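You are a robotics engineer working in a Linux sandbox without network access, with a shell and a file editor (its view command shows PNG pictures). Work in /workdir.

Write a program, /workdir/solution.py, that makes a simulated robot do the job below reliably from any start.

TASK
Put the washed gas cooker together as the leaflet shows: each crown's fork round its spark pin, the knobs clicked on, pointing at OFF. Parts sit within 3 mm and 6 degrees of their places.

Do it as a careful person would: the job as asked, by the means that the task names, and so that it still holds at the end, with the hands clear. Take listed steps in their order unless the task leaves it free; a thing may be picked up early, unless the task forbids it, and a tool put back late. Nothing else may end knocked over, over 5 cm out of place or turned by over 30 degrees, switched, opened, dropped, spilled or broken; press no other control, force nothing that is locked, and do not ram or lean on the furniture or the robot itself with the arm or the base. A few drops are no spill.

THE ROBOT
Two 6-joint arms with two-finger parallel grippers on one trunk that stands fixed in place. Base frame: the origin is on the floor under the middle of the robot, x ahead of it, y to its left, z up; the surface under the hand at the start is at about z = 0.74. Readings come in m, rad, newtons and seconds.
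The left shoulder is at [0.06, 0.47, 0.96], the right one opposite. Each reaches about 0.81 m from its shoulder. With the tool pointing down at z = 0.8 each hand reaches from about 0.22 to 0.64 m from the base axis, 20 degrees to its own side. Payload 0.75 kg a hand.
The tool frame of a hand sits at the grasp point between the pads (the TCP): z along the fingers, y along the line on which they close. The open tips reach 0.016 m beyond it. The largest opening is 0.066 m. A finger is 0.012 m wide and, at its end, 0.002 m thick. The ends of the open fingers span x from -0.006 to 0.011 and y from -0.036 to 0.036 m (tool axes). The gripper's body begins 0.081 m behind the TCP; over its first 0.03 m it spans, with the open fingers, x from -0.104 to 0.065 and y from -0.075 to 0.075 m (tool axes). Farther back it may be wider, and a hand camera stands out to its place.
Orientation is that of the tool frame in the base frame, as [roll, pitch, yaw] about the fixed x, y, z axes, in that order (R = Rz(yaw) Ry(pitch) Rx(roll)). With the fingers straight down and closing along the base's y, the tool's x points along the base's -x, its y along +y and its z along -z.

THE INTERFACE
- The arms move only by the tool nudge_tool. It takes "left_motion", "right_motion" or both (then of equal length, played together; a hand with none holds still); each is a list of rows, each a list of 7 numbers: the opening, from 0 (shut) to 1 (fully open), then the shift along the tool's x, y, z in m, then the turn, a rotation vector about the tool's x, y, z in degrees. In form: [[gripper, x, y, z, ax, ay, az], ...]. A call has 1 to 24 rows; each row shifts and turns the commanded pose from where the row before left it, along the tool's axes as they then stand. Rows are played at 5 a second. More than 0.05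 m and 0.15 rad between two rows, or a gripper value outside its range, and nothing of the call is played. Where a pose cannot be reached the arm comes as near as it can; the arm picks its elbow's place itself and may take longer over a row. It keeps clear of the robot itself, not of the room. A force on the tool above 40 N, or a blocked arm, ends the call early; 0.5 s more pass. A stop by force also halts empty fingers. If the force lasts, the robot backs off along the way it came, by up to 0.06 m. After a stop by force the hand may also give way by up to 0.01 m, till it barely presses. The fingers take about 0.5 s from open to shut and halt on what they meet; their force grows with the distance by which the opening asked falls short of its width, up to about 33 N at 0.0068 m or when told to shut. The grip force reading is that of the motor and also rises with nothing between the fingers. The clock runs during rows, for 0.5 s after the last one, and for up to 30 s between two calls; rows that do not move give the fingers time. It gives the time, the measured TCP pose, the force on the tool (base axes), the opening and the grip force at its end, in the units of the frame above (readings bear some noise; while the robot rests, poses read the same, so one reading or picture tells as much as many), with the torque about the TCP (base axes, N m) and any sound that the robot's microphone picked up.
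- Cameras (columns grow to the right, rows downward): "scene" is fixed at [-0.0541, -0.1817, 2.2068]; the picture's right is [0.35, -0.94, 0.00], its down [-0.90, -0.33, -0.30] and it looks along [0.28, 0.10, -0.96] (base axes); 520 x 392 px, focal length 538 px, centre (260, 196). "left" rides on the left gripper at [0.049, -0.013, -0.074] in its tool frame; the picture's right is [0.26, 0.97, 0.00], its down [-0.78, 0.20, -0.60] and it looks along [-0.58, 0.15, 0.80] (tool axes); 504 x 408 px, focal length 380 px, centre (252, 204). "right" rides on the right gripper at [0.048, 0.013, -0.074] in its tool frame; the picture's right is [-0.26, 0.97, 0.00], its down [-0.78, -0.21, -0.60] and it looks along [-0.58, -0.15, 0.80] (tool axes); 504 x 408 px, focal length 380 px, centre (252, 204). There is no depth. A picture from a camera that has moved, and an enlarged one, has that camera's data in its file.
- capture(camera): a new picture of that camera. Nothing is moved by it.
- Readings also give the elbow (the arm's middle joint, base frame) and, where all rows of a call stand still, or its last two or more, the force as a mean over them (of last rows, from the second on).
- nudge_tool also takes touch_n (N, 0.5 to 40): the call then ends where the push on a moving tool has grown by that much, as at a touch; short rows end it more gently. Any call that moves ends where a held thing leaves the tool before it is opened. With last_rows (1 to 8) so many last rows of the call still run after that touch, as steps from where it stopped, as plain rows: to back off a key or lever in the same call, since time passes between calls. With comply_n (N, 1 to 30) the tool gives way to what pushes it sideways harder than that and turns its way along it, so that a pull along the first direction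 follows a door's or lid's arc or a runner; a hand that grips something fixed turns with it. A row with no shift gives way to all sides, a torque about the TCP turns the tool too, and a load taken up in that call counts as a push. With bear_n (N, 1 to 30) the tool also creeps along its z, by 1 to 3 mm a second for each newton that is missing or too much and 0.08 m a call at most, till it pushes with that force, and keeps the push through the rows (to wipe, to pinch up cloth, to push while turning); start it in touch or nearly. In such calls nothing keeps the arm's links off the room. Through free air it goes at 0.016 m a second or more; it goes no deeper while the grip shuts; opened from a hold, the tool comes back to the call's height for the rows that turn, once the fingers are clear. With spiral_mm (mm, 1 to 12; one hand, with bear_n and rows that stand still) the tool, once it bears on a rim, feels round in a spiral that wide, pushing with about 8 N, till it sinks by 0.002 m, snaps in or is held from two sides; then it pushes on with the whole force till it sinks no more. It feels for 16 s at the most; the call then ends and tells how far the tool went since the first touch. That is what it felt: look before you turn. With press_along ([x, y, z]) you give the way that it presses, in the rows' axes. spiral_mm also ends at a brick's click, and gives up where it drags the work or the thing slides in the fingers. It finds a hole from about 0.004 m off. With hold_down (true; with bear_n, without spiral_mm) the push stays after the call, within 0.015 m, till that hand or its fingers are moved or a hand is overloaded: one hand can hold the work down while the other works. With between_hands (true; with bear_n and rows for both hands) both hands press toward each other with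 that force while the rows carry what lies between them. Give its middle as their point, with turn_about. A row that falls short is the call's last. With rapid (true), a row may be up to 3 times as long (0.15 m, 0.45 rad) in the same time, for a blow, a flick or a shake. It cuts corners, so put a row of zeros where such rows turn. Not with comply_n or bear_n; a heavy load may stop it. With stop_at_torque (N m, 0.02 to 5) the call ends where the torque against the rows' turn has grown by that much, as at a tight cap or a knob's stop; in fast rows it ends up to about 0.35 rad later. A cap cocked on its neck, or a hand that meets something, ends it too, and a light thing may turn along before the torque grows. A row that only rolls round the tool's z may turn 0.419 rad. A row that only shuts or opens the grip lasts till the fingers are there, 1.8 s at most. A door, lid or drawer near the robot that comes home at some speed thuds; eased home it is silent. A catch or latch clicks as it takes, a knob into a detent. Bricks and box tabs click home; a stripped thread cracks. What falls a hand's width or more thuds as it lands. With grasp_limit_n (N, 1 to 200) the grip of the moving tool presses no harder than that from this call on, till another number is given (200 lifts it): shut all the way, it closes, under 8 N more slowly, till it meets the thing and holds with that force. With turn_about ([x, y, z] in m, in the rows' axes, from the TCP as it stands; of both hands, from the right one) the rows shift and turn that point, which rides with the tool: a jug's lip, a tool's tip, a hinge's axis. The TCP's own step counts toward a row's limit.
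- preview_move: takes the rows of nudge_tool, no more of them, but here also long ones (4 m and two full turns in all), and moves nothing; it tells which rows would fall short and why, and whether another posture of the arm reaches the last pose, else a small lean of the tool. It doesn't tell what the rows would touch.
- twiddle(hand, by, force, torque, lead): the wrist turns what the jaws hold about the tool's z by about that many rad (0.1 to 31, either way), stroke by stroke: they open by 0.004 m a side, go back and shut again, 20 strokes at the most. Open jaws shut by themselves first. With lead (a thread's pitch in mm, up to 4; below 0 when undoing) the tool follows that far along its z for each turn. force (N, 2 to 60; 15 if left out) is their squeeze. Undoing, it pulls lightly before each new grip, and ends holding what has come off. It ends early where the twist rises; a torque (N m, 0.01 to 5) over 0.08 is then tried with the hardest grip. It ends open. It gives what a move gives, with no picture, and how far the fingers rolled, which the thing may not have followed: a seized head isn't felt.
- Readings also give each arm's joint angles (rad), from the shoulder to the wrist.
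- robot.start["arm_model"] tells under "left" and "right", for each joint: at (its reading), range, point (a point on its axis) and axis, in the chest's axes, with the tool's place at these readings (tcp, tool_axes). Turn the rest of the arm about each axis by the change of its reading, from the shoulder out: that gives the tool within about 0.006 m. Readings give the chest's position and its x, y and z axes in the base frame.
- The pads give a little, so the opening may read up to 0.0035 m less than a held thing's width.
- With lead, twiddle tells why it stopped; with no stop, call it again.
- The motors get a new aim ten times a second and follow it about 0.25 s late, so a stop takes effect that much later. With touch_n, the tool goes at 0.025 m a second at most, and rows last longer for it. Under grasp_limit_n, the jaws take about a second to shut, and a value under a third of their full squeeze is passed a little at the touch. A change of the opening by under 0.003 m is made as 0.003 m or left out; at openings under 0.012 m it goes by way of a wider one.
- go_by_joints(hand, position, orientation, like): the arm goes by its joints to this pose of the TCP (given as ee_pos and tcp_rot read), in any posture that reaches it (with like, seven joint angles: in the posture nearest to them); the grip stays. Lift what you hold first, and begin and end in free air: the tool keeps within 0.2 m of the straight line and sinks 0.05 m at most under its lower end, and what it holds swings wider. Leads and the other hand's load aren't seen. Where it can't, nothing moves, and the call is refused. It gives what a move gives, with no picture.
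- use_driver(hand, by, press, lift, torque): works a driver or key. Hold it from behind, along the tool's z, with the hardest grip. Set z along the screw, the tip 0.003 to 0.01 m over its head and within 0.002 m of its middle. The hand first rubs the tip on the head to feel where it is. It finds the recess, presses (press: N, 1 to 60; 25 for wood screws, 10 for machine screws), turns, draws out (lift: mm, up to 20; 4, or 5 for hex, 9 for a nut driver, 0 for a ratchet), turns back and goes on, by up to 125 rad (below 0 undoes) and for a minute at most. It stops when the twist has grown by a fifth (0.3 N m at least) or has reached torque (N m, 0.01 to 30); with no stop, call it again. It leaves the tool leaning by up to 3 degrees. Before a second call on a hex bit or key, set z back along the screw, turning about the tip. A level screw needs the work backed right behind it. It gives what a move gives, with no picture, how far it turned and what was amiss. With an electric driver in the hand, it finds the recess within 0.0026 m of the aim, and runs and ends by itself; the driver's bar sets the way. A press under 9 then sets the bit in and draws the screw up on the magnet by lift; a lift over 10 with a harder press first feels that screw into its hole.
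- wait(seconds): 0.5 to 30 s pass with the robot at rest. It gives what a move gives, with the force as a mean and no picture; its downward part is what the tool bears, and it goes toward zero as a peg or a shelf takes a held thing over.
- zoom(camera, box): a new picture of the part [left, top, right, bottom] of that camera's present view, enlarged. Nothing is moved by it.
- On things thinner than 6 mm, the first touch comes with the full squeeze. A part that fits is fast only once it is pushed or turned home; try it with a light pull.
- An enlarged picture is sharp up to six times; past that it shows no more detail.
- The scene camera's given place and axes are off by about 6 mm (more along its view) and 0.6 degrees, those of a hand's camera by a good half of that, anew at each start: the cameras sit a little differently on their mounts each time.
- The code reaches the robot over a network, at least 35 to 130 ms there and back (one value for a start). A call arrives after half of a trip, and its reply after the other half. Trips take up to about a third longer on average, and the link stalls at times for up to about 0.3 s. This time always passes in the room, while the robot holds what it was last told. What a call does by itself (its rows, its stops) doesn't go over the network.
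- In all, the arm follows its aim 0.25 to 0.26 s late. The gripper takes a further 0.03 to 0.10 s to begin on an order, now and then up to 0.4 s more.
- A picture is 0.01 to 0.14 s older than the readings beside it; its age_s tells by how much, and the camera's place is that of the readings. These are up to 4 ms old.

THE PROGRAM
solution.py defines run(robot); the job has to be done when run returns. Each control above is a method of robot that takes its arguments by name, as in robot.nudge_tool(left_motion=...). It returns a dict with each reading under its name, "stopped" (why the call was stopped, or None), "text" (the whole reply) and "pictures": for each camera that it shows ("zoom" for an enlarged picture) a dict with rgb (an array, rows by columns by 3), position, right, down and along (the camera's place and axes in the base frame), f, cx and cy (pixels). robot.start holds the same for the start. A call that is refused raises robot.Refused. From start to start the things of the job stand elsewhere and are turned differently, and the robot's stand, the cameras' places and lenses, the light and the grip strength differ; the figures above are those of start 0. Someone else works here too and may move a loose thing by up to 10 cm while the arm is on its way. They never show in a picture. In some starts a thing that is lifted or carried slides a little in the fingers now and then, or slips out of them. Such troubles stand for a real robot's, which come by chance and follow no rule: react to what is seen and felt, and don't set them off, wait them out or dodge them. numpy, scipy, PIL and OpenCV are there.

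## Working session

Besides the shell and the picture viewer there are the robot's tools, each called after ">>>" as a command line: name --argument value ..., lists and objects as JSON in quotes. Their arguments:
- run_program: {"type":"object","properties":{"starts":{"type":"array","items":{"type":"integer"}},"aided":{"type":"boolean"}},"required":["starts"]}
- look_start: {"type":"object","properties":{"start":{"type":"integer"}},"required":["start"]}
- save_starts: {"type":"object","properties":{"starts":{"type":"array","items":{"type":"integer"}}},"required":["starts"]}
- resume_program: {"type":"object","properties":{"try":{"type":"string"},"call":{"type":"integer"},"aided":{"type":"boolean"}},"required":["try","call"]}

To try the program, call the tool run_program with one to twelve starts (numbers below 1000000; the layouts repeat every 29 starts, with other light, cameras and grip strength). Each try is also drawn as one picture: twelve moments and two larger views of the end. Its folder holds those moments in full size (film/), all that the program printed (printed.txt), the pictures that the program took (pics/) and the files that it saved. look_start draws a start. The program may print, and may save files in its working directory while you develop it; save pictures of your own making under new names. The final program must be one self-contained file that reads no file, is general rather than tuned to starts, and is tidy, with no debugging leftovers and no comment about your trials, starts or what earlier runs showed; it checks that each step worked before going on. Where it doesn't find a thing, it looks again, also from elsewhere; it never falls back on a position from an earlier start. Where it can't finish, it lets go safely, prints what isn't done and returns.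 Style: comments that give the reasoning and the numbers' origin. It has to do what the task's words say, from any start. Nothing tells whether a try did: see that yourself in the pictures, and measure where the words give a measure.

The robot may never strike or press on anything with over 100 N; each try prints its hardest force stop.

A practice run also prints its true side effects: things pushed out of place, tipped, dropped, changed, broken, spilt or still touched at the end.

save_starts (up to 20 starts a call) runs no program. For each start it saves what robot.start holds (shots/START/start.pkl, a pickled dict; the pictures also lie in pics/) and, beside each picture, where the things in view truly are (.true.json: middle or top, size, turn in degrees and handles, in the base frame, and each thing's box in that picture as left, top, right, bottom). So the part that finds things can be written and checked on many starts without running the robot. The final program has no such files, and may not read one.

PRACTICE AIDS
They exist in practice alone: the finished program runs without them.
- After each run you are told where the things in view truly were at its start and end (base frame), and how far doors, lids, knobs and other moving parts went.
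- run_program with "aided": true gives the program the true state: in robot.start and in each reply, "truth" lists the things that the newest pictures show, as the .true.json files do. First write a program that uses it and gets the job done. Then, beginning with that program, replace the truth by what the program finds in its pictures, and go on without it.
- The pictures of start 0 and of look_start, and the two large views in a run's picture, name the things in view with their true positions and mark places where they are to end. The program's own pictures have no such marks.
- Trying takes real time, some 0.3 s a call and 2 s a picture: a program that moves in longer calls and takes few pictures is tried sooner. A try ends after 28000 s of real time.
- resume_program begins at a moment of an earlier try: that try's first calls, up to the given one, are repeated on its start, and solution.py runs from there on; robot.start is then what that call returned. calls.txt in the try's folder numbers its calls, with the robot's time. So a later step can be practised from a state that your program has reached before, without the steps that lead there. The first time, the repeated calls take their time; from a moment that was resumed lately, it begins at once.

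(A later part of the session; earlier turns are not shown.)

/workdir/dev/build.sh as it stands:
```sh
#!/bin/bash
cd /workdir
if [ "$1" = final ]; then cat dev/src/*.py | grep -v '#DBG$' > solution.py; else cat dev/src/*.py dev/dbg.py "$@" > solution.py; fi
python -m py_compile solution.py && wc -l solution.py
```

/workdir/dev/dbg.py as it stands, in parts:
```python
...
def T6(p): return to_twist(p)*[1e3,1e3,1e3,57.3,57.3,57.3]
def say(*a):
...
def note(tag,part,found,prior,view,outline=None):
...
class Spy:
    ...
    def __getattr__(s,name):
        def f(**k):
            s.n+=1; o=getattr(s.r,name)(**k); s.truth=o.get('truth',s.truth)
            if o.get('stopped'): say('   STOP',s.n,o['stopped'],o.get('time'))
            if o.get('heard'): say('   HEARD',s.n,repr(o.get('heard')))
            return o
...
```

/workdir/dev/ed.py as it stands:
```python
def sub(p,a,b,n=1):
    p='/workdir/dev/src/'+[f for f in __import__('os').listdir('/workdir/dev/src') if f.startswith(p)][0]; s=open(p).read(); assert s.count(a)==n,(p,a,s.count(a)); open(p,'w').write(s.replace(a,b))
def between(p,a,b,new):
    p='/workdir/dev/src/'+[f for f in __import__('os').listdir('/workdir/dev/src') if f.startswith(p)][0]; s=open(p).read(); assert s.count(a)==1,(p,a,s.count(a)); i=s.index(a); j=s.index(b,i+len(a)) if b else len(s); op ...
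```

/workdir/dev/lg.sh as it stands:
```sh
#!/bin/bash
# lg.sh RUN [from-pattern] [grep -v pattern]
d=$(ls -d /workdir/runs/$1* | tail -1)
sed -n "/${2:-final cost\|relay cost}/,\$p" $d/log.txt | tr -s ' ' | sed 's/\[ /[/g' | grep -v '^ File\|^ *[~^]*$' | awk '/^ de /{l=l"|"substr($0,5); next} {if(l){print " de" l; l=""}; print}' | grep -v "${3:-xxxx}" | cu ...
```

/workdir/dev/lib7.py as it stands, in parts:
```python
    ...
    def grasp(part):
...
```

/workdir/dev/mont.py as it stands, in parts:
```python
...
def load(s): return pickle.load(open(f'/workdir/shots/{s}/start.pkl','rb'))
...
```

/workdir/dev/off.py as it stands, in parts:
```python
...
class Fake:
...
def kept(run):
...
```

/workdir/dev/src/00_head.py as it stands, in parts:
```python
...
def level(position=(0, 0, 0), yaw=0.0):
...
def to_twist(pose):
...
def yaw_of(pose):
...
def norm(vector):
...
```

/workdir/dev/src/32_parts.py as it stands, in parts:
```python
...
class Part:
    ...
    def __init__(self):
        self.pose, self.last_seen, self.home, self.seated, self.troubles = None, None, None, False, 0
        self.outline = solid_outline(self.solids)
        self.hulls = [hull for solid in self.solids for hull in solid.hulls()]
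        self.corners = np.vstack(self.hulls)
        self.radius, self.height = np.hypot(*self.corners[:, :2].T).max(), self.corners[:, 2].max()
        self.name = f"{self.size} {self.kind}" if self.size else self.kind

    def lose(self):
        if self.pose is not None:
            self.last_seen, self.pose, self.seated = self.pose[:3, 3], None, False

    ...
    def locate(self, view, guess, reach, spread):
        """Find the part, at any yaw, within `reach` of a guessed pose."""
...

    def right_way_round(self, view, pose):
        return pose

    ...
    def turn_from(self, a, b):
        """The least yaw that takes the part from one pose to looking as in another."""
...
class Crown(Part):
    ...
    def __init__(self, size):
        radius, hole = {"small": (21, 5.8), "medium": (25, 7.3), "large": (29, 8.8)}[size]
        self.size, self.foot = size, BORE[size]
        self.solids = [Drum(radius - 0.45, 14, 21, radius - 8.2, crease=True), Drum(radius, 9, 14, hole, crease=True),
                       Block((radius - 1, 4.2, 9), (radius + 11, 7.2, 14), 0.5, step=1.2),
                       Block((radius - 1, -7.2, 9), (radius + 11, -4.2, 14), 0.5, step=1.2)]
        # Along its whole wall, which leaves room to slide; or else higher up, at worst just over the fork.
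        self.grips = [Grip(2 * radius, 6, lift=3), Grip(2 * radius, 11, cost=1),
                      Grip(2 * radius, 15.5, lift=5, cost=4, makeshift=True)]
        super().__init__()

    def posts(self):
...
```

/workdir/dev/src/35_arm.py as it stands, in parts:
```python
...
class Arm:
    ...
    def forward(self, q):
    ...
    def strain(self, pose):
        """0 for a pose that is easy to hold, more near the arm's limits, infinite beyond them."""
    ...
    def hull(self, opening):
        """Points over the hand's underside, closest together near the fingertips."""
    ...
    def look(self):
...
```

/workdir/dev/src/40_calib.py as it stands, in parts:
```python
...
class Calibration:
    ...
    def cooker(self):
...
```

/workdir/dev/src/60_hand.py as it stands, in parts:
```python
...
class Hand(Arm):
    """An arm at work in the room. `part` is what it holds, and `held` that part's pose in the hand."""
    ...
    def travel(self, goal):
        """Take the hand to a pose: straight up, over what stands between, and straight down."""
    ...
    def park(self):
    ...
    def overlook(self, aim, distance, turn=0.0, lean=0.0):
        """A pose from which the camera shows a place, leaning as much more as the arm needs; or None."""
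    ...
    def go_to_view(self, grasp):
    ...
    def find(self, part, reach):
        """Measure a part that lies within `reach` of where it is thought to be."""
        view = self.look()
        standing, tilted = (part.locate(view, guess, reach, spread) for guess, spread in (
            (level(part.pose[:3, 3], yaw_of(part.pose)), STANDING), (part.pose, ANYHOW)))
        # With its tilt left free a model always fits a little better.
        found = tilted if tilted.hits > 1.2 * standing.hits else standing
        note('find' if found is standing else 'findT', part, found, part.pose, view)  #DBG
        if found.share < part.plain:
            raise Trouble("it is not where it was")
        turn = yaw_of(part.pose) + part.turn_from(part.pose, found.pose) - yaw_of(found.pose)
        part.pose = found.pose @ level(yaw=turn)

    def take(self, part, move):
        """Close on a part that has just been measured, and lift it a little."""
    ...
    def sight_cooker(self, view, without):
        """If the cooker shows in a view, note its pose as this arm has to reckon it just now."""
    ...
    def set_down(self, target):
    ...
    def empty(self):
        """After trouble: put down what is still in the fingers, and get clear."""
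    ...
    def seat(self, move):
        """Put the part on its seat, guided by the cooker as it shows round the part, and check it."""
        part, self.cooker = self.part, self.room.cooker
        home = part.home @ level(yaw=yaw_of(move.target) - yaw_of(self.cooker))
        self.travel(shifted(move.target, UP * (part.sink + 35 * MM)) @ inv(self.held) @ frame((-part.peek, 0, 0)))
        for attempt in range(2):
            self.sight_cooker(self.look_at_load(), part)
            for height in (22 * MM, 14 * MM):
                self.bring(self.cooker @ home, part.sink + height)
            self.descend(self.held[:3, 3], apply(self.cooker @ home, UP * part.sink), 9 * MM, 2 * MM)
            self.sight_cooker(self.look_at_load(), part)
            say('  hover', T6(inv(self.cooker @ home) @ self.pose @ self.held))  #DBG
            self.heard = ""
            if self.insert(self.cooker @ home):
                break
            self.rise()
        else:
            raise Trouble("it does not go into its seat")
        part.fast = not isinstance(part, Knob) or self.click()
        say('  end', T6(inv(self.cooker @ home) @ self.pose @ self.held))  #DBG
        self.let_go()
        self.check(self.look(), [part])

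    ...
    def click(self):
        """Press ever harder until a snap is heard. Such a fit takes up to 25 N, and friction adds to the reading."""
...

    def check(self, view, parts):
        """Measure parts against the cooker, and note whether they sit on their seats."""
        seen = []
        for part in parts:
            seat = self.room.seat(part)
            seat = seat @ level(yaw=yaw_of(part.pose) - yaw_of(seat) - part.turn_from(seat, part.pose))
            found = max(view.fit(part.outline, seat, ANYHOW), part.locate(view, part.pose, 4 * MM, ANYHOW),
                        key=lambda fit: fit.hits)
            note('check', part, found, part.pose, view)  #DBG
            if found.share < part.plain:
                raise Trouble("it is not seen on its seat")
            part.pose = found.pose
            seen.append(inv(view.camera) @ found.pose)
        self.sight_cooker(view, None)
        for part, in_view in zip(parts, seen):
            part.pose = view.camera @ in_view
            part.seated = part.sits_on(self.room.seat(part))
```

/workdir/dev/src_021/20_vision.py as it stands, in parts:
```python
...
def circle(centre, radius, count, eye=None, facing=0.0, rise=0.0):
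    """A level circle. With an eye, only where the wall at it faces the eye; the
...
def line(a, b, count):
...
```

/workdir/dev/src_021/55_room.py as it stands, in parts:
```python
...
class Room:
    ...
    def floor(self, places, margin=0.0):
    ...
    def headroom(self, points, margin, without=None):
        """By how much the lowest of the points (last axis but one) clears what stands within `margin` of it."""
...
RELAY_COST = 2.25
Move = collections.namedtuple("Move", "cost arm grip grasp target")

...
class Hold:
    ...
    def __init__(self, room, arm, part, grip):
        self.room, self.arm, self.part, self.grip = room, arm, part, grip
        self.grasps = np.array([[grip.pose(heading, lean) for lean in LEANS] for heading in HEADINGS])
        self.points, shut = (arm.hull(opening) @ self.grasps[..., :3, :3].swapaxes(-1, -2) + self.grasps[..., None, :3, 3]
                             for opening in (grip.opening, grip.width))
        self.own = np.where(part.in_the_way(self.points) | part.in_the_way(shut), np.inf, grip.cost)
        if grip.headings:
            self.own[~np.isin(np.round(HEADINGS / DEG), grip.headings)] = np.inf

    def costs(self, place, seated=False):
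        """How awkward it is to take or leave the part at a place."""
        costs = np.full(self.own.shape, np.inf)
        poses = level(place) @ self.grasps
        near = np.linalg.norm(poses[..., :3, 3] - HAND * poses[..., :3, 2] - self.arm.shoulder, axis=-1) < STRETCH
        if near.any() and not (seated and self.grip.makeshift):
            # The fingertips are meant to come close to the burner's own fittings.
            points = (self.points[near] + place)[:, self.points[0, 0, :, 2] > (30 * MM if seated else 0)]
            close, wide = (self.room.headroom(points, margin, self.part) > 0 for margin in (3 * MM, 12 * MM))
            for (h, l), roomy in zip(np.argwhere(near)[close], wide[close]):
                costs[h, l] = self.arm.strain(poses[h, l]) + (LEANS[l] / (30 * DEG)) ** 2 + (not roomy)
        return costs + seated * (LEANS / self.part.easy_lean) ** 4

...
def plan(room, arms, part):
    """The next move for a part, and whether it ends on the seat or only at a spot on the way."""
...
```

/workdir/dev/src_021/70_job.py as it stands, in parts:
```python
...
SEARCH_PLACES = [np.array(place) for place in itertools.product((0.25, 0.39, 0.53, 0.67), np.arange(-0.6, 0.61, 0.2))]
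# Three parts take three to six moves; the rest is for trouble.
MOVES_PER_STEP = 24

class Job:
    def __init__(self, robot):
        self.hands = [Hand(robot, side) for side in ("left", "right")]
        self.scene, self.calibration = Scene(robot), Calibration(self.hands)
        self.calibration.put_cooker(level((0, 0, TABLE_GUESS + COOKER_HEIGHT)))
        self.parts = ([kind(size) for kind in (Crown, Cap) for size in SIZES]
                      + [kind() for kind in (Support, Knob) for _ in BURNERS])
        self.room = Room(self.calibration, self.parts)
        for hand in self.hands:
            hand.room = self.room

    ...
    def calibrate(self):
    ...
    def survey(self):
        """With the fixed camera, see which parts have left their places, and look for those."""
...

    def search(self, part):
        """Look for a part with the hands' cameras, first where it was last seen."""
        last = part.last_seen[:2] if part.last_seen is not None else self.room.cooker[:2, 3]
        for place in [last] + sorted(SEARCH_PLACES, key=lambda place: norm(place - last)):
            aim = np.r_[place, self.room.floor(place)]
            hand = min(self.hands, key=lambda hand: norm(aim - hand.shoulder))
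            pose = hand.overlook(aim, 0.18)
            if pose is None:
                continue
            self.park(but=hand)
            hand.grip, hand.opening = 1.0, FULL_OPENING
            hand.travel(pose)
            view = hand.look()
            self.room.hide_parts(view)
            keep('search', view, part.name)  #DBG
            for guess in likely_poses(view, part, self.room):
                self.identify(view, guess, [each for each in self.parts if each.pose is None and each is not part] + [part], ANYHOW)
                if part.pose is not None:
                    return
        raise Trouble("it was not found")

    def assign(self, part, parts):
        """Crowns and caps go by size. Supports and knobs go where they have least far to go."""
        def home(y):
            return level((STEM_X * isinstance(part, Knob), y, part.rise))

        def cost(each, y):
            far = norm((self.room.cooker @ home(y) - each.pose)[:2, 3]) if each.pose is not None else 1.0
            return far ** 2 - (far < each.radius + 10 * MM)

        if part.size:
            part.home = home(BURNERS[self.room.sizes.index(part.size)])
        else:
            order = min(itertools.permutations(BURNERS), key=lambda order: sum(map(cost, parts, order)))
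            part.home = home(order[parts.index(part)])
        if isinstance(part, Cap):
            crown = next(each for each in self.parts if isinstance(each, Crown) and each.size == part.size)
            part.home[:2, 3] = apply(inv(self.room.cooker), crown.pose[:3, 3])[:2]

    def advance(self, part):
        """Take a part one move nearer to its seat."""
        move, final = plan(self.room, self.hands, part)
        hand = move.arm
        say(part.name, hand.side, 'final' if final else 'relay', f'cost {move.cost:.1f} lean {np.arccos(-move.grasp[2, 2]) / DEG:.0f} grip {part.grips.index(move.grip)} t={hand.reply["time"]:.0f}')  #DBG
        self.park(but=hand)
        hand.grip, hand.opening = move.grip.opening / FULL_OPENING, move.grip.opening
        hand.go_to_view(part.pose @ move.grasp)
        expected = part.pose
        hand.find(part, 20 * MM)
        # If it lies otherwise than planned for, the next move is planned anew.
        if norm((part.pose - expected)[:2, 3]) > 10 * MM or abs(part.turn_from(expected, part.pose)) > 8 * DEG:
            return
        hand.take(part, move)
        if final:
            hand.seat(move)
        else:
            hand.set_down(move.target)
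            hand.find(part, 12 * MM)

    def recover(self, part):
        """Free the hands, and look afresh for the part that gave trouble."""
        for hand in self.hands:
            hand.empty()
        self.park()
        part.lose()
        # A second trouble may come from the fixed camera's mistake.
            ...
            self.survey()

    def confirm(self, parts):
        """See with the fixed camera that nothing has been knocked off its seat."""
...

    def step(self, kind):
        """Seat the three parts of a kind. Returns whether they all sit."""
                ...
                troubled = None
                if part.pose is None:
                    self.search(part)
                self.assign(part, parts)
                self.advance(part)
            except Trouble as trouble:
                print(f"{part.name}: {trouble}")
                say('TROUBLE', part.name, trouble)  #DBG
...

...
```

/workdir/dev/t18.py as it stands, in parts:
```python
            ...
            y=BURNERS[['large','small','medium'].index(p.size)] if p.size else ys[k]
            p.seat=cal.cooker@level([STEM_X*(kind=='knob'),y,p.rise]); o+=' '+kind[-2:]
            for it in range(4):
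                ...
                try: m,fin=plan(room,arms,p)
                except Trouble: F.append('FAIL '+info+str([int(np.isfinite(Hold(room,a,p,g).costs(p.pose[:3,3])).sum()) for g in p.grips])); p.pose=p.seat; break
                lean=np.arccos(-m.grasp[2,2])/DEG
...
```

```bash
cd /workdir/dev; cat > p3.py <<'E'
from ed import *
sub('60','''        part.fast = not isinstance(part, Knob) or self.click()
''','''        if isinstance(part, Knob):
            part.clicked = self.click()
''')
sub('60','self.check(self.look(), [part])','self.check(part)')
between('60','    def check(self',None,'''    def check(self, part):
        """Measure a part against the cooker, and note whether it sits on its seat."""
        view, seat = self.look(), self.room.seat(part)
        seat = seat @ level(yaw=yaw_of(part.pose) - yaw_of(seat) - part.turn_from(seat, part.pose))
        found = max(view.fit(part.outline, seat, ANYHOW), part.locate(view, part.pose, 4 * MM, ANYHOW),
                    key=lambda fit: fit.hits)
        note('check', part, found, part.pose, view)  #DBG
        part.seated = False
        if found.share > part.plain:
            part.pose, in_view = found.pose, inv(view.camera) @ found.pose
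            self.sight_cooker(view, None)
            part.pose = view.camera @ in_view
            part.seated = part.sits_on(self.room.seat(part))
''')
sub('60','''        part.pose = found.pose @ level(yaw=turn)
''','''        part.pose, part.measured = found.pose @ level(yaw=turn), True
''')
sub('32','''        self.pose, self.last_seen, self.home, self.seated, self.troubles = None, None, None, False, 0
''','''        self.pose, self.last_seen, self.home = None, None, None
        self.measured, self.seated, self.troubles = False, False, 0
''')
sub('32','self.last_seen, self.pose, self.seated = self.pose[:3, 3], None, False','self.last_seen, self.pose, self.measured, self.seated = self.pose[:3, 3], None, False, False')
sub('32','''    def right_way_round(self, view, pose):
        mark''','''    clicked = False

    def sits_on(self, seat):
        """A knob that has clicked is on its stem, so it only has to be still there and point at OFF."""
        say('  OFF SEAT', T6(inv(seat) @ self.pose))  #DBG
        return self.clicked and norm((self.pose - seat)[:3, 3]) < 8 * MM and abs(self.turn_from(seat, self.pose)) < self.slack

    def right_way_round(self, view, pose):
        mark''')
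sub('32','makeshift=True)]\n\n    clicked','makeshift=True)]\n    clicked')
sub('55','''Move = collections''','''# What it costs to pass closer than this to something; the hand strays by a few millimetres.
MARGINS = ((12 * MM, 1.0), (8 * MM, 2.0), (5 * MM, 4.0), (2 * MM, np.inf))
Move = collections''')
between('55','''            # The fingertips are meant to''','        return costs + seated','''            # On a seat, the fingertips are meant to come close to the burner's own fittings.
            minded = self.points[0, 0, :, 2] > (30 * MM if seated else 0)
            points, sag = (self.points[near] + place)[:, minded], self.sag[minded]
            costs[near] = sum(np.where(self.room.headroom(points - margin * sag, margin, self.part) > 0, 0, cost)
                              for margin, cost in MARGINS)
            for h, l in np.argwhere(np.isfinite(costs)):
                costs[h, l] += self.arm.strain(poses[h, l]) + (LEANS[l] / (30 * DEG)) ** 2
''')
sub('55','''        self.own = np.where(''','''        # All but the fingers' ends keeps a margin below it too; heights are surer than places.
        self.sag = 0.6 * np.outer(arm.hull(grip.opening)[:, 2] < -10 * MM, UP)
        self.own = np.where(''')
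sub('70','''# Three parts take three to six moves; the rest is for trouble.
MOVES_PER_STEP = 24''','''# Three parts take up to a dozen moves and looks; the rest is for trouble.
MOVES_PER_STEP, TROUBLES_PER_PART = 40, 8''')
sub('70','''        self.hands = [Hand(robot, side) for side in ("left", "right")]
''','''        self.hands = [Hand(robot, side) for side in ("left", "right")]
        self.mishaps = (Trouble, robot.Refused)
''')
between('70','    def search(self','            view = hand.look()','''    def visit(self, place, distance, turn=0.0):
        """Bring the nearer hand's camera over a place. Returns that hand, or None if it cannot get there."""
        aim = np.r_[place, self.room.floor(place)]
        hand = min(self.hands, key=lambda hand: norm(aim - hand.shoulder))
        pose = hand.overlook(aim, distance, turn)
        if pose is None:
            return None
        self.park(but=hand)
        hand.grip, hand.opening = 1.0, FULL_OPENING
        hand.travel(pose)
        return hand

    def search(self, part):
        """Look for a part with the hands' cameras, first where it was last seen."""
        last = part.last_seen[:2] if part.last_seen is not None else self.room.cooker[:2, 3]
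        for place in [last] + sorted(SEARCH_PLACES, key=lambda place: norm(place - last)):
            hand = self.visit(place, 0.18)
            if hand is None:
                continue
''')
sub('70','''    def assign(self, part, parts):
        """Crowns and caps go by size. Supports and knobs go where they have least far to go."""
''','''    def assign(self, part):
        """Crowns and caps go by size. Supports and knobs go where they have least far to go."""
''')
sub('70','''            order = min(itertools.permutations(BURNERS)''','''            parts = [each for each in self.parts if each.name == part.name]
            order = min(itertools.permutations(BURNERS)''')
sub('70','''        move, final = plan(self.room, self.hands, part)
        hand = move.arm
''','''        if part.pose is None:
            self.search(part)
        self.assign(part)
        move, final = plan(self.room, self.hands, part)
        hand, grip = move.arm, move.grip
''')
between('70','        hand.grip, hand.opening = move.grip','    def recover(','''        hand.grip, hand.opening = grip.opening / FULL_OPENING, grip.opening
        expected, aimed, measured = part.pose, part.pose @ move.grasp, part.measured
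        hand.go_to_view(aimed)
        hand.find(part, 20 * MM)
        # A plan made on a rough sighting is made anew; if it turns out much otherwise, so is the view.
        if not measured or norm((part.pose - expected)[:2, 3]) > 10 * MM or abs(part.turn_from(expected, part.pose)) > 8 * DEG:
            move, final = plan(self.room, self.hands, part)
            change = to_twist(inv(aimed) @ part.pose @ move.grasp)
            say('  anew', move.arm.side, final, f'cost {move.cost:.1f} lean {np.arccos(-move.grasp[2, 2]) / DEG:.0f}', norm(change[3:]) / DEG)  #DBG
            if move.arm is not hand or move.grip is not grip or norm(change[:3]) > 12 * MM or norm(change[3:]) > 16 * DEG:
                return
        hand.take(part, move)
        if not final:
            hand.set_down(move.target)
            hand.find(part, 12 * MM)
            return
        hand.seat(move)
        if not part.seated:
            self.confirm(part)

    def confirm(self, part):
        """Look at a part on its seat again. Only what looks amiss from two sides is taken up anew."""
        for turn in (0.0, -50 * DEG):
            hand = self.visit(self.room.seat(part)[:2, 3], 0.14, turn)
            if hand:
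                hand.check(part)
            if part.seated:
                break

''')
between('70','''    def confirm(self, parts):''',None,'''    def step(self, parts):
        """Seat some parts, then confirm each, as a later move may have knocked it. Returns whether they all sit."""
        def urgency(part):
            return (1, part.pose[1, 3]) if part.seated else (0, part.troubles // 3)

        sure, troubled = [], None
        for _ in range(MOVES_PER_STEP):
            waiting = [part for part in parts if part not in sure and part.troubles < TROUBLES_PER_PART]
            if not waiting:
                break
            part = troubled or min(waiting, key=urgency)
            try:
                if troubled:
                    self.recover(part)
                    troubled = None
                elif part.seated:
                    self.confirm(part)
                    sure += [part] * part.seated
                else:
                    sure = []
                    self.advance(part)
            except self.mishaps as trouble:
                print(f"{part.name}: {trouble}")
                say('TROUBLE', part.name, trouble)  #DBG
                troubled = part
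                part.troubles += 1
        return len(sure) == len(parts)

    def finish(self):
        """Leave the hands empty and clear, and tell what is not done."""
        for attempt in range(3):
            with contextlib.suppress(*self.mishaps):
                for hand in self.hands:
                    hand.empty()
                self.park()
                break
        for part in self.parts:
            if not part.seated:
                print(f"Not done: a {part.name} is not on its seat.")

    def run(self):
        for attempt in range(3):
            try:
                self.calibrate()
                self.survey()
            except self.mishaps as trouble:
                print(trouble)
                continue
            # The leaflet's four steps, and a last look at all that the caps do not cover.
            all(self.step(self.parts[first:last]) for first, last in ((0, 3), (3, 6), (6, 9), (9, 12), (3, 12)))
            break
        self.finish()


def run(robot):
    Job(robot).run()
''')
E
python p3.py; sed -i "s/            if o.get('heard')/            if 'out of reach' in o.get('text',''): say('   REACH',s.n,[l for l in o['text'].split('\\\\n') if 'out of reach' in l][0][:200])\n            if o.get('heard')/" dbg.py; grep -n REACH dbg.py; sed -i 's/p.seat=cal.cooker@level/p.home=level/; s/p.pose=p.seat/p.pose=room.seat(p)/' t18.py; cd ..; dev/build.sh; (python dev/t18.py 0 0 15 v > dev/o1.txt &  python dev/t18.py 0 15 29 v > dev/o2.txt; wait); cat dev/o1.txt dev/o2.txt
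```

```text
24:            if 'out of reach' in o.get('text',''): say('   REACH',s.n,[l for l in o['text'].split('\n') if 'out of reach' in l][0][:200])
1733 solution.py
0 n12: wnR10cL0 wnR48cR0 wnL10 apR5cL0 apR5 apL38cR0 rtR0 rtL0 rtL5 obR0 obR0 obR5cL0 22s
1 n12: wnR10cL0 wnL20cR0 wnL15 apR30cL0 apR40cR0 apL30cR0 rtR0 rtL0 rtL5 obR0 obR0 obR5cL0 23s
2 n12: wnR25cL0 wnL5cR0 wnL15 apR5cL0 apR15 apL20cR0 rtR0 rtL0 rtL5 obR0 obR0 obR0cL5 23s
3 n12: wnL25 wnL15cR0 wnL0 apR28cL0 apL20 apL20 rtR0 rtL0 rtL5 obR0 obR0cL0 obR10cL0 19s
4 n12: wnR0cL0 wnR45cR0 wnL35cR0 apR0cL0 apR25 apL15 rtR0 rtL0 rtL5 obR0 obR0 obR38cL0 25s
5 n12: wnL38cL0 wnL15 wnL20 apR30cL0 apL20 apL15 rtR0 rtL0 rtL5 obR0 obR5cL0 obR0cL0 18s
6 n11: wnR5cL0 wnL15cR0 wnL0 apR20cL0 apR15 apR32 rtR0 rtL0 rtL5 obR0 obR0 18s
7 n12: wnR10 wnL15 wnL0 apR0 apR15 apL28 rtR5 rtL0 rtL0 obR0 obR5tR10 obR5cL0 12s
8 n12: wnR45cL0 wnL10cR0 wnL0 apR15 apR20cL0 apL25 rtR0 rtL5 rtL5 obR0 obR0 obR10cL0 21s
9 n12: wnR15cL0 wnL5 wnL5 apR0cL0 apL5 apL0 rtR0 rtL0 rtL5 obR0 obR5cL0 obR32cL0 22s
10 n12: wnR10cL0 wnL35cR0 wnL15cR0 apR10 apR40cL5 apR25 rtR0 rtL5 rtL5 obR0 obR0 obR0cL0 26s
11 n12: wnR15 wnL48cR0 wnL25cR0 apR15 apR15 apR35 rtR0 rtL15 rtL5 obR0 obR0 obR5 17s
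12 n12: wnR25 wnR10 wnL10 apR20 apR0 apL15cR0 rtR0 rtL0 rtL5 obR0 obR0 obR10 12s
13 n12: wnR43tL0 wnL43cR0 wnL5 apR43cL0 apR10 ap rtR0 rtL0 rtL5 obR0 obR0tL0 obR20tL0 25s
14 n12: wnR30cL0 wnL0cR0 wnL0 apR5cL0 apR5 apL25 rtR0 rtL0 rtL5 obR0 obR10cR0 obR0cL0 28s
0 medium crown it0 at [ 0.61 -0.01] d=0.718 off=82 back=[ 0.24 -0.01] cost 10.8 lean 48 grip1 False
4 medium crown it0 at [ 0.62 -0.01] d=0.722 off=44 back=[0.23 0.01] cost 9.1 lean 45 grip0 False
8 large crown it0 at [ 0.64 -0.04] d=0.722 off=7 back=[ 0.25 -0.07] cost 9.3 lean 45 grip0 False
11 medium crown it0 at [0.63 0.01] d=0.731 off=7 back=[0.25 0.09] cost 11.2 lean 48 grip0 False
13 large crown it0 at [ 0.66 -0.07] d=0.719 off=67 back=[ 0.2  -0.13] cost 9.2 lean 43 grip0 False
13 medium crown it0 at [0.69 0.12] d=0.716 off=-90 back=[0.22 0.06] cost 11.7 lean 43 grip2 False
FAIL 13 small cap it0 at [0.61 0.04] d=0.697 off=27 back=[ 0.15 -0.02][0]
15 n12: wnR5cL0 wnL45cR0 wnL25cR0 apR0cL0 apR20 apL15cR0 rtR0 rtL5 rtL5 obR0 obR0 obR0cL0 27s
16 n12: wnR10cL0 wnL25cR0 wnL0 apL25 apL35 apL10cR0 rtR0 rtL0 rtL5 obR0 obR0 obR20cL0 20s
17 n12: wnR10cL0 wnL20cR0 wnL0 apR0cL0 apL20 apL0 rtR0 rtL0 rtL5 obR0 obR0 obR20cL0 21s
18 n12: wnR5cL0 wnL20cR0 wnL0 apR10cL0 apR20 apR20 rtR0 rtL0 rtL5 obR0 obR0 obR0cL0 22s
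19 n12: wnR20 wnL45cR0 wnL10cR0 apR20 apR0 apR30 rtR0 rtL10 rtL5 obR0 obR0 obR0cL0 20s
20 n12: wnR15cL0 wnL20cR0 wnL38cR0 apR0cL0 apR43cR0 apR20 rtR0 rtL0 rtL5 obR0 obR0 obR0cL0 29s
21 n12: wnR30cL0 wnL15cR0 wnL15 apR0cL0 apR10 apR32 rtR0 rtL5 rtL5 obR15 obR0 obR15cL0 23s
22 n12: wnR20cL0 wnL20cR0 wnL10cR0 apR5cL0 apR43cR0 apR25 rtR0 rtL5 rtL5 obR0 obR0 obR0cL0 28s
23 n12: wnR35cL0 wnL32cR0 wnL0 apR20 apR25cL0 apL15 rtR0 rtL0 rtL5 obR0 obR5cL0 obR0cL0 23s
24 n12: wnR5cL0 wnL43cR0 wnL25 apR25 apR15 apL5cR0 rtR0 rtL5 rtL5 obR0 obR0 obR0cL0 26s
25 n12: wnR20cL0 wnL10cR0 wnL0 apR0cL0 apL35 apL32 rtR0 rtL0 rtL5 obR0 obR0 obR0cL5 26s
26 n12: wnR30cL0 wnL45cR5 wnL25 apR15cL0 apR40cR5 apL25 rtR0 rtL0 rtL5 obR0 obR10cL0 obR5cL0 26s
27 n12: wnR20cL0 wnL0cR0 wnL10 apR10cL0 apL20 apL25 rtR0 rtL0 rtL5 obR0 obR0 obR0cL0 21s
28 n12: wnR48cL0 wnL35cR0 wnL25 apR20cL0 apR20 ap rtR0 rtL5 rtL5 obR0 obR0 obR0tL0 19s
15 medium crown it0 at [0.65 0.05] d=0.726 off=70 back=[0.26 0.1 ] cost 13.4 lean 45 grip2 False
19 small crown it0 at [0.65 0.04] d=0.728 off=-81 back=[0.27 0.1 ] cost 13.6 lean 45 grip2 False
26 medium crown it0 at [0.68 0.1 ] d=0.723 off=55 back=[ 0.25 -0.03] cost 9.5 lean 45 grip0 False
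28 large crown it0 at [ 0.68 -0.09] d=0.730 off=38 back=[ 0.24 -0.09] cost 11.2 lean 48 grip0 False
FAIL 28 medium cap it0 at [0.58 0.  ] d=0.703 off=42 back=[ 0.15 -0.  ][0]
```

>>> run_program --starts '[3,7,11,15]' --aided true

```text
start 3: the program ran to its end; ended at 685 s after 361 calls; force stops 0; side effects: none; picture: runs/023_start3/film.png
truly, at the start (base frame, m): table-top gas cooker middle [0.392, 0.108, 0.781], turned -90.0 degrees; large flame crown middle [0.591, 0.053, 0.75], turned -73.0 degrees; large flame cap middle [0.613, -0.086, 0.746], turned -177.0 degrees; round pot support middle [0.365, 0.467, 0.763], turned 176.0 degrees; small flame crown middle [0.582, 0.348, 0.75], turned 63.0 degrees; small flame cap middle [0.638, 0.17, 0.746], turned -71.0 degrees; round pot support middle [0.56, 0.509, 0.763], turned 132.0 degrees; medium flame crown middle [0.645, 0.249, 0.75], turned 115.0 degrees; medium flame cap middle [0.562, 0.163, 0.746], turned -105.0 degrees; round pot support middle [0.346, -0.352, 0.763], turned -12.0 degrees; gas knob middle [0.462, -0.224, 0.753], turned 86.0 degrees; gas knob middle [0.385, -0.212, 0.753], turned -45.0 degrees; gas knob middle [0.59, -0.211, 0.753], turned -145.0 degrees
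truly, at the end (base frame, m): table-top gas cooker middle [0.392, 0.108, 0.781], turned -90.0 degrees; large flame crown middle [0.591, 0.053, 0.75], turned -73.0 degrees; large flame cap middle [0.613, -0.086, 0.746], turned -177.0 degrees; round pot support middle [0.365, 0.467, 0.763], turned 176.0 degrees; small flame crown middle [0.409, 0.108, 0.815], turned -89.0 degrees; small flame cap middle [0.638, 0.17, 0.746], turned -71.0 degrees; round pot support middle [0.56, 0.509, 0.763], turned 132.0 degrees; medium flame crown middle [0.645, 0.249, 0.75], turned 115.0 degrees; medium flame cap middle [0.562, 0.163, 0.746], turned -105.0 degrees; round pot support middle [0.346, -0.352, 0.763], turned -12.0 degrees; gas knob middle [0.462, -0.224, 0.753], turned 86.0 degrees; gas knob middle [0.385, -0.212, 0.753], turned -45.0 degrees; gas knob middle [0.59, -0.211, 0.753], turned -145.0 degrees
small crown: a finger came down on something
small crown: a finger came down on something
small crown: a finger came down on something
medium crown: a finger came down on something
medium crown: a finger came down on something
medium crown: a finger came down on something
large crown: a finger came down on something
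large crown: a finger came down on something
large crown: a finger came down on something
small crown: a finger came down on something
small crown: a finger came down on something
small crown: a finger came down on something
medium crown: a finger came down on something
medium crown: a finger came down on something
medium crown: a finger came down on something
large crown: a finger came down on something
large crown: a finger came down on something
large crown: a finger came down on something
medium crown: a finger came down on something
medium crown: a finger came down on something
Not done: a medium crown is not on its seat.
Not done: a large crown is not on its seat.
Not done: a small cap is not on its seat.
Not done: a medium cap is not on its seat.
Not done: a large cap is not on its seat.
Not done: a pot support is not on its seat.
Not done: a pot support is not on its seat.
Not done: a pot support is not on its seat.
Not done: a knob is not on its seat.
Not done: a knob is not on its seat.
Not done: a knob is not on its seat.

start 7: the program ran to its end; ended at 607 s after 353 calls; force stops 0; side effects: none; picture: runs/023_start7/film.png
truly, at the start (base frame, m): table-top gas cooker middle [0.366, -0.015, 0.781], turned 94.0 degrees; large flame crown middle [0.617, -0.251, 0.75], turned -176.0 degrees; large flame cap middle [0.48, -0.559, 0.746], turned -10.0 degrees; round pot support middle [0.351, 0.335, 0.763], turned 13.0 degrees; small flame crown middle [0.568, 0.205, 0.75], turned -60.0 degrees; small flame cap middle [0.563, -0.106, 0.746], turned -62.0 degrees; round pot support middle [0.582, 0.38, 0.763], turned -39.0 degrees; medium flame crown middle [0.563, 0.091, 0.75], turned -153.0 degrees; medium flame cap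 middle [0.555, 0.008, 0.746], turned -99.0 degrees; round pot support middle [0.282, -0.475, 0.763], turned 138.0 degrees; gas knob middle [0.434, -0.347, 0.753], turned -11.0 degrees; gas knob middle [0.463, -0.42, 0.753], turned 100.0 degrees; gas knob middle [0.623, -0.398, 0.753], turned -61.0 degrees
truly, at the end (base frame, m): table-top gas cooker middle [0.366, -0.015, 0.781], turned 94.0 degrees; large flame crown middle [0.616, -0.251, 0.75], turned -180.0 degrees; large flame cap middle [0.48, -0.559, 0.746], turned -10.0 degrees; round pot support middle [0.351, 0.335, 0.763], turned 13.0 degrees; small flame crown middle [0.568, 0.205, 0.75], turned -60.0 degrees; small flame cap middle [0.563, -0.106, 0.746], turned -62.0 degrees; round pot support middle [0.582, 0.38, 0.763], turned -39.0 degrees; medium flame crown middle [0.337, 0.149, 0.815], turned 95.0 degrees; medium flame cap middle [0.555, 0.008, 0.746], turned -99.0 degrees; round pot support middle [0.282, -0.475, 0.763], turned 138.0 degrees; gas knob middle [0.434, -0.347, 0.753], turned -11.0 degrees; gas knob middle [0.463, -0.42, 0.753], turned 100.0 degrees; gas knob middle [0.623, -0.398, 0.753], turned -61.0 degrees
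small crown: a finger came down on something
small crown: a finger came down on something
small crown: a finger came down on something
medium crown: a finger came down on something
medium crown: a finger came down on something
medium crown: a finger came down on something
large crown: a finger came down on something
large crown: a finger came down on something
large crown: a finger came down on something
small crown: a finger came down on something
small crown: a finger came down on something
small crown: a finger came down on something
large crown: a finger came down on something
large crown: a finger came down on something
large crown: a finger came down on something
small crown: a finger came down on something
small crown: a finger came down on something
large crown: a finger came down on something
large crown: a finger came down on something
py", line 1692, in run
    all(self.step(self.parts[first:last]) for first, last in ((0, 3), (3, 6), (6, 9), (9, 12), (3, 12)))
    ~~~^^^^^^^^^^^^^^^^^^^^^^^^^^^^^^^^^^^^^^^^^^^^^^^^^^^^^^^^^^^^^^^^^^^^^^^^^^^^^^^^^^^^^^^^^^^^^^^^^
  File "solution.py", line 1692, in <genexpr>
    all(self.step(self.parts[first:last]) for first, last in ((0, 3), (3, 6), (6, 9), (9, 12), (3, 12)))
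        ~~~~~~~~~^^^^^^^^^^^^^^^^^^^^^^^^
  File "solution.py", line 1660, in step
    sure += [part] * part.seated
            ~~~~~~~^~~~~~~~~~~~~
TypeError: can't multiply sequence by non-int of type 'numpy.bool'

start 11: the program ran to its end; ended at 701 s after 319 calls; force stops 0; side effects: none; picture: runs/023_start11/film.png
truly, at the start (base frame, m): table-top gas cooker middle [0.378, -0.104, 0.781], turned -84.0 degrees; large flame crown middle [0.629, -0.249, 0.75], turned -97.0 degrees; large flame cap middle [0.623, -0.36, 0.746], turned -104.0 degrees; round pot support middle [0.32, 0.269, 0.763], turned -112.0 degrees; small flame crown middle [0.597, 0.099, 0.75], turned 115.0 degrees; small flame cap middle [0.567, -0.11, 0.746], turned 83.0 degrees; round pot support middle [0.583, 0.313, 0.763], turned -153.0 degrees; medium flame crown middle [0.623, 0.013, 0.75], turned 58.0 degrees; medium flame cap middle [0.64, -0.084, 0.746], turned 4.0 degrees; round pot support middle [0.349, -0.463, 0.763], turned 92.0 degrees; gas knob middle [0.484, -0.416, 0.753], turned -19.0 degrees; gas knob middle [0.549, -0.574, 0.753], turned -177.0 degrees; gas knob middle [0.543, -0.405, 0.753], turned -40.0 degrees
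truly, at the end (base frame, m): table-top gas cooker middle [0.378, -0.104, 0.781], turned -84.0 degrees; large flame crown middle [0.629, -0.249, 0.75], turned -97.0 degrees; large flame cap middle [0.623, -0.36, 0.746], turned -104.0 degrees; round pot support middle [0.32, 0.269, 0.763], turned -112.0 degrees; small flame crown middle [0.597, 0.099, 0.75], turned 115.0 degrees; small flame cap middle [0.567, -0.11, 0.746], turned 83.0 degrees; round pot support middle [0.583, 0.313, 0.763], turned -153.0 degrees; medium flame crown middle [0.623, 0.013, 0.75], turned 58.0 degrees; medium flame cap middle [0.64, -0.084, 0.746], turned 4.0 degrees; round pot support middle [0.349, -0.463, 0.763], turned 92.0 degrees; gas knob middle [0.484, -0.416, 0.753], turned -19.0 degrees; gas knob middle [0.549, -0.574, 0.753], turned -177.0 degrees; gas knob middle [0.543, -0.405, 0.753], turned -40.0 degrees
small crown: a finger came down on something
small crown: a finger came down on something
small crown: a finger came down on something
medium crown: a finger came down on something
medium crown: a finger came down on something
medium crown: a finger came down on something
large crown: a finger came down on something
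large crown: a finger came down on something
large crown: a finger came down on something
small crown: a finger came down on something
small crown: a finger came down on something
small crown: a finger came down on something
medium crown: a finger came down on something
medium crown: a finger came down on something
medium crown: a finger came down on something
large crown: a finger came down on something
large crown: a finger came down on something
large crown: a finger came down on something
small crown: a finger came down on something
small crown: a finger came down on something
Not done: a small crown is not on its seat.
Not done: a medium crown is not on its seat.
Not done: a large crown is not on its seat.
Not done: a small cap is not on its seat.
Not done: a medium cap is not on its seat.
Not done: a large cap is not on its seat.
Not done: a pot support is not on its seat.
Not done: a pot support is not on its seat.
Not done: a pot support is not on its seat.
Not done: a knob is not on its seat.
Not done: a knob is not on its seat.
Not done: a knob is not on its seat.

start 15: the program ran to its end; ended at 671 s after 297 calls; force stops 0; side effects: none; picture: runs/023_start15/film.png
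truly, at the start (base frame, m): table-top gas cooker middle [0.371, -0.048, 0.781], turned -91.0 degrees; large flame crown middle [0.568, -0.189, 0.75], turned 101.0 degrees; large flame cap middle [0.584, -0.277, 0.746], turned -175.0 degrees; round pot support middle [0.372, 0.368, 0.763], turned 131.0 degrees; small flame crown middle [0.642, 0.178, 0.75], turned 145.0 degrees; small flame cap middle [0.562, -0.073, 0.746], turned 94.0 degrees; round pot support middle [0.579, 0.344, 0.763], turned 122.0 degrees; medium flame crown middle [0.648, 0.047, 0.75], turned 125.0 degrees; medium flame cap middle [0.55, 0.096, 0.746], turned 64.0 degrees; round pot support middle [0.322, -0.479, 0.763], turned 34.0 degrees; gas knob middle [0.323, -0.356, 0.753], turned -57.0 degrees; gas knob middle [0.451, -0.37, 0.753], turned -117.0 degrees; gas knob middle [0.597, -0.356, 0.753], turned 69.0 degrees
truly, at the end (base frame, m): table-top gas cooker middle [0.371, -0.048, 0.781], turned -91.0 degrees; large flame crown middle [0.568, -0.189, 0.75], turned 101.0 degrees; large flame cap middle [0.584, -0.277, 0.746], turned -175.0 degrees; round pot support middle [0.372, 0.368, 0.763], turned 131.0 degrees; small flame crown middle [0.642, 0.178, 0.75], turned 145.0 degrees; small flame cap middle [0.562, -0.073, 0.746], turned 94.0 degrees; round pot support middle [0.579, 0.344, 0.763], turned 122.0 degrees; medium flame crown middle [0.648, 0.047, 0.75], turned 125.0 degrees; medium flame cap middle [0.55, 0.096, 0.746], turned 64.0 degrees; round pot support middle [0.322, -0.479, 0.763], turned 34.0 degrees; gas knob middle [0.323, -0.356, 0.753], turned -57.0 degrees; gas knob middle [0.451, -0.37, 0.753], turned -117.0 degrees; gas knob middle [0.597, -0.356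, 0.753], turned 69.0 degrees
small crown: a finger came down on something
small crown: a finger came down on something
small crown: a finger came down on something
medium crown: a finger came down on something
medium crown: a finger came down on something
medium crown: a finger came down on something
large crown: a finger came down on something
large crown: a finger came down on something
large crown: a finger came down on something
small crown: a finger came down on something
small crown: a finger came down on something
small crown: a finger came down on something
medium crown: a finger came down on something
medium crown: a finger came down on something
medium crown: a finger came down on something
large crown: a finger came down on something
large crown: a finger came down on something
Not done: a small crown is not on its seat.
Not done: a medium crown is not on its seat.
Not done: a large crown is not on its seat.
Not done: a small cap is not on its seat.
Not done: a medium cap is not on its seat.
Not done: a large cap is not on its seat.
Not done: a pot support is not on its seat.
Not done: a pot support is not on its seat.
Not done: a pot support is not on its seat.
Not done: a knob is not on its seat.
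Not done: a knob is not on its seat.
Not done: a knob is not on its seat.
```

```bash
cd /workdir; dev/lg.sh 023_start3 'final cost\|relay cost' 'xxx' 330 | head -14; grep -c REACH runs/023*/log.txt; cat > dev/t34.py <<'E'
from off import *
np.set_printoptions(linewidth=200,suppress=True,precision=1)
N,K=kept(sys.argv[1]); L=[a for t,a in K if t=='lag']
for a in L[int(sys.argv[2]):int(sys.argv[3])]: print(a[0][0],(a[1]-a[2])*1e3,a[3],a[5])
E
python dev/t34.py 023_start3 0 34
```

```text
small crown left final cost 0.1 lean 0 grip 0 t=38
 [14/c53] find small crown share 0.60 hits 252 [2. 4.7 0.4 -0.1 -0.2 -1.5]
 anew left True cost 0.1 lean 0 1.55
 de|[4.5 0.2 22.9] f3 e|[2.6 0.7 15.8] f3 e
 at grasp [-2.6 -0.3 -15.8 0.1 -0.3 -0.1] tip [2.6 0.7 15.8]
TROUBLE small crown a finger came down on something
 opened [-0.9 0.1 -3.1]
 blob [582. 360.] [('sown', 0.68, 138)]
 [15/c64] seen small crown share 0.68 hits 284 [-0.8 -7.7 0.1 -0.1 -0. 154.8]
small crown left final cost 0.1 lean 0 grip 0 t=126
 [16/c68] find small crown share 0.61 hits 253 [2.2 4.8 0.5 0. -0.1 -2. ]
 anew left True cost 0.1 lean 0 1.98
 de|[1.2 -1. 19. ] f4 e|[5.8 -1.5 14.5] f4 
 at grasp [-4.7 -3.6 -14.5 0.3 -0.4 0.2] tip [5.8 -1.5 14.5]
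runs/023_start11/log.txt:0
runs/023_start15/log.txt:0
runs/023_start3/log.txt:0
runs/023_start7/log.txt:0
l [ -6.2 -14.5   3.4   8.9  -2.5 -12. ] [ 1.5 -8.6  5.5] False
r [-13.4  -2.1 -10.   11.1  17.4 -12.2] [1.7 8.6 6.1] False
l [  3.1   6.7 -18.1   2.8  -4.1   6.3] [-9.5  6.4 -0.8] False
l [  0.7 -30.5   1.7  -0.7  -9.1   7.1] [ 9.4 -7.2 -1. ] False
l [ 0.1 -2.8 -8.9 -1.3 -0.1  4.9] [-7.1  6.1 -0.8] False
l [ -2.6 -36.   -8.9   1.5  -2.7  -7.8] [ 4.5 -2.8 -5.6] False
l [ -3.8 -34.6  -9.8   3.6  -1.3 -11.7] [ 1.5 -2.1 -4.5] False
l [  6.4 -36.1   3.   -6.4  -6.9  11. ] [ 8.  -8.6 -2.7] False
l [ -2.9   1.2 -15.4  -0.8   6.3   2.8] [-7.4  6.9  0.4] False
l [  6.6 -27.2   9.1  -0.6  -4.4   1.2] [ 2.6 -9.7  4. ] False
r [ -6.2   0.6 -26.8   1.2   8.7  -1.8] [-11.6 -15.8  -3.4] False
r [ -7.8 -41.4  -2.8  -0.7  -4.7  -3.6] [ 9.7 15.4  0.8] False
r [ -1.   -4.5 -15.3   1.5   4.3   0.8] [ -9.6 -17.2  -2.5] False
r [ -0.8 -42.3 -17.7  -0.1   3.7  -1.2] [-0.9 -0.7 -5.6] False
r [ -2.5 -41.2 -18.3   0.1   4.9   0.2] [ 1.2  2.3 -4.7] False
r [  3.3 -44.1  -3.5  -5.1  -3.4  10. ] [ 9.5 17.2 -1.1] False
r [ -1.4  -1.9 -27.2  -1.7  13.8   5.6] [-13.2 -20.5  -2.2] False
r [  1.3 -21.6  -7.4  -1.5  11.5  -3.2] [2.4 9.8 6.5] False
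l [ -7.6  -0.4 -18.5   1.4  -3.2   0.6] [-14.6   3.5   1.9] False
l [ -5.2  -4.5 -15.1  -0.3  -1.4   0.8] [-15.    2.2   2.9] False
l [-3.9 -5.8 -8.8 -0.4 -8.  -6.6] [-15.2   2.8   2.6] False
l [-2.9 -4.9 -0.   2.8 -1.7 -9. ] [2.2 0.5 3.4] False
l [ -2.3  -4.1 -13.    1.7   0.2  -6.9] [-15.7   3.9   3.4] False
l [-0.5 -3.6 -4.2  0.9  5.8 -0.6] [-1.3 -0.1  2.7] False
l [  0.1 -54.4  -8.1   0.5  -0.2  -2.9] [ 0.1  0.7 -7.1] False
l [ 2.9 -5.9 -4.  -0.7  3.   0.9] [1.7 0.  3.9] False
l [  4.5 -25.2   8.5   0.5   3.4  -1.8] [ 1. -9.  4.] False
l [ -1.3 -20.8   2.3   1.6   1.1  -2.6] [ 1.6 -8.8  4.2] False
l [ -0.5   2.4 -13.    2.1 -12.8   9.5] [-14.1   3.3   1.9] False
l [ -0.3  -3.6  -7.3   2.9 -11.8   7.5] [-14.3   2.3   2.7] False
l [ -3.3  -3.9 -11.6   5.5  -9.9  -4. ] [-15.    3.    2.2] False
l [ -5.2 -10.2  -3.1   7.7 -10.7 -11.9] [-14.1   2.8   3.8] False
l [ -3.7 -12.3  -0.7   6.   -7.1  -1.3] [-16.    3.    3.6] False
l [ 0.3 -6.4 -0.7 -0.7  1.3 -0.3] [-0.5  0.1  3.1] False
```

```bash
cd /workdir; cat > dev/t35.py <<'E'
from off import *
np.set_printoptions(linewidth=200,suppress=True,precision=1)
rob=Fake(pickle.load(open('shots/0/start.pkl','rb'))); A={x:Arm(rob,x) for x in('left','right')}
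img=np.full((4*220,6*250,3),255,np.uint8)
for r,run in enumerate(sys.argv[1:]):
  N,K=kept(run)
  for side in A:
    a=A[side]; L=[x for t,x in K if t=='lag' and x[0]==side and not x[5]]; E=[];T=[]
    for _,qc,q,F,M,_ in L:
        P=a.forward(q); J=np.array([np.r_[(a.forward(q+1e-5*e)-P)[:3,3],to_twist(a.forward(q+1e-5*e)@inv(P))[3:]]/1e-5 for e in np.eye(6)])
        E.append(qc-q); T.append(-J@np.r_[F,M])
    E,T=np.array(E),np.array(T); F=np.array([x[3] for x in L])
    print(run,side,len(L),'lat max',np.hypot(*F[:,:2].T).max().round(),'tau lo',np.percentile(T,3,0),'hi',np.percentile(T,97,0),'lag lo',np.percentile(E,3,0)*1e3,'hi',np.percentile(E,97,0)*1e3)
    for j in range(6):
        sc=[60,14,20,200,100,200][j]
        for e,t in zip(E[:,j],T[:,j]): cv2.circle(img,(int(125+250*j+e*2000),int(110+220*r-t*sc)),1,(0,0,255) if side=='left' else (255,0,0),-1)
        cv2.line(img,(250*j+5,110+220*r),(250*j+245,110+220*r),(0,0,0)); cv2.line(img,(250*j+125,220*r+5),(250*j+125,215+220*r),(0,0,0))
        k=STIFFNESS[j]*sc/2000; cv2.line(img,(250*j+125-40,int(110+220*r+40*k)),(250*j+125+40,int(110+220*r-40*k)),(0,160,0))
cv2.imwrite('dev/a.png',img)
E
python dev/t35.py 023_start3 023_start7 023_start11 023_start15
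```

```text
023_start3 left 226 lat max 25.0 tau lo [-0.6 -3.5 -4.9 -0.2 -3.7 -0.1] hi [0.6 2.8 3.2 0.3 2.3 0.1] lag lo [ -5.5 -55.2 -25.   -5.7 -13.3  -9.3] hi [ 9.7  4.7 11.   6.  12.2 11.4]
023_start3 right 9 lat max 24.0 tau lo [-0.7 -3.  -6.1 -0.2 -4.3 -0. ] hi [0.6 0.9 5.1 0.2 3.3 0.1] lag lo [-12.  -43.6 -27.1  -4.3  -4.4 -10.1] hi [ 2.9 -0.  -3.   8.8 16.6  8.9]
023_start7 left 139 lat max 24.0 tau lo [-0.7 -3.9 -5.9 -0.3 -4.8 -0.1] hi [0.6 3.1 3.6 0.3 2.3 0.1] lag lo [ -4.4 -53.9 -21.9  -5.3 -13.4  -8.6] hi [ 5.7 -0.3  7.2  6.1  9.1  8.5]
023_start7 right 89 lat max 21.0 tau lo [-0.8 -3.7 -5.  -0.2 -3.9 -0.1] hi [0.4 2.6 3.1 0.3 2.2 0.1] lag lo [ -4.4 -54.6 -22.1  -4.4  -9.8  -6.4] hi [9.6 0.6 4.9 6.1 8.1 7.9]
023_start11 left 129 lat max 27.0 tau lo [-0.8 -3.9 -5.4 -0.2 -3.9 -0.1] hi [0.9 3.1 3.5 0.3 2.9 0.1] lag lo [ -4.2 -59.8 -28.7  -7.1 -10.4 -18.7] hi [ 7.6  1.   9.2 13.4 11.3  9.8]
023_start11 right 69 lat max 20.0 tau lo [-0.6 -3.5 -5.  -0.2 -3.5 -0. ] hi [0.4 2.6 3.2 0.3 2.1 0.1] lag lo [ -7.5 -53.  -15.3  -5.6 -10.9  -7.6] hi [ 6.8 -1.9  6.3  8.7  7.1  6.2]
023_start15 left 128 lat max 25.0 tau lo [-1.4 -2.6 -4.8 -0.3 -3.9 -0.1] hi [1.8 3.  3.1 0.3 3.2 0.1] lag lo [ -5.6 -55.3 -25.1 -11.2 -10.9 -14.3] hi [ 7.7  0.5  8.2 11.   8.9 14.2]
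023_start15 right 55 lat max 24.0 tau lo [-0.4 -3.4 -6.  -0.2 -4.6 -0.1] hi [0.5 3.  3.4 0.4 2.2 0. ] lag lo [ -6.2 -53.8 -26.1  -2.8 -10.4 -10.8] hi [13.2 -2.3  7.3  5.  10.4  9.5]
```

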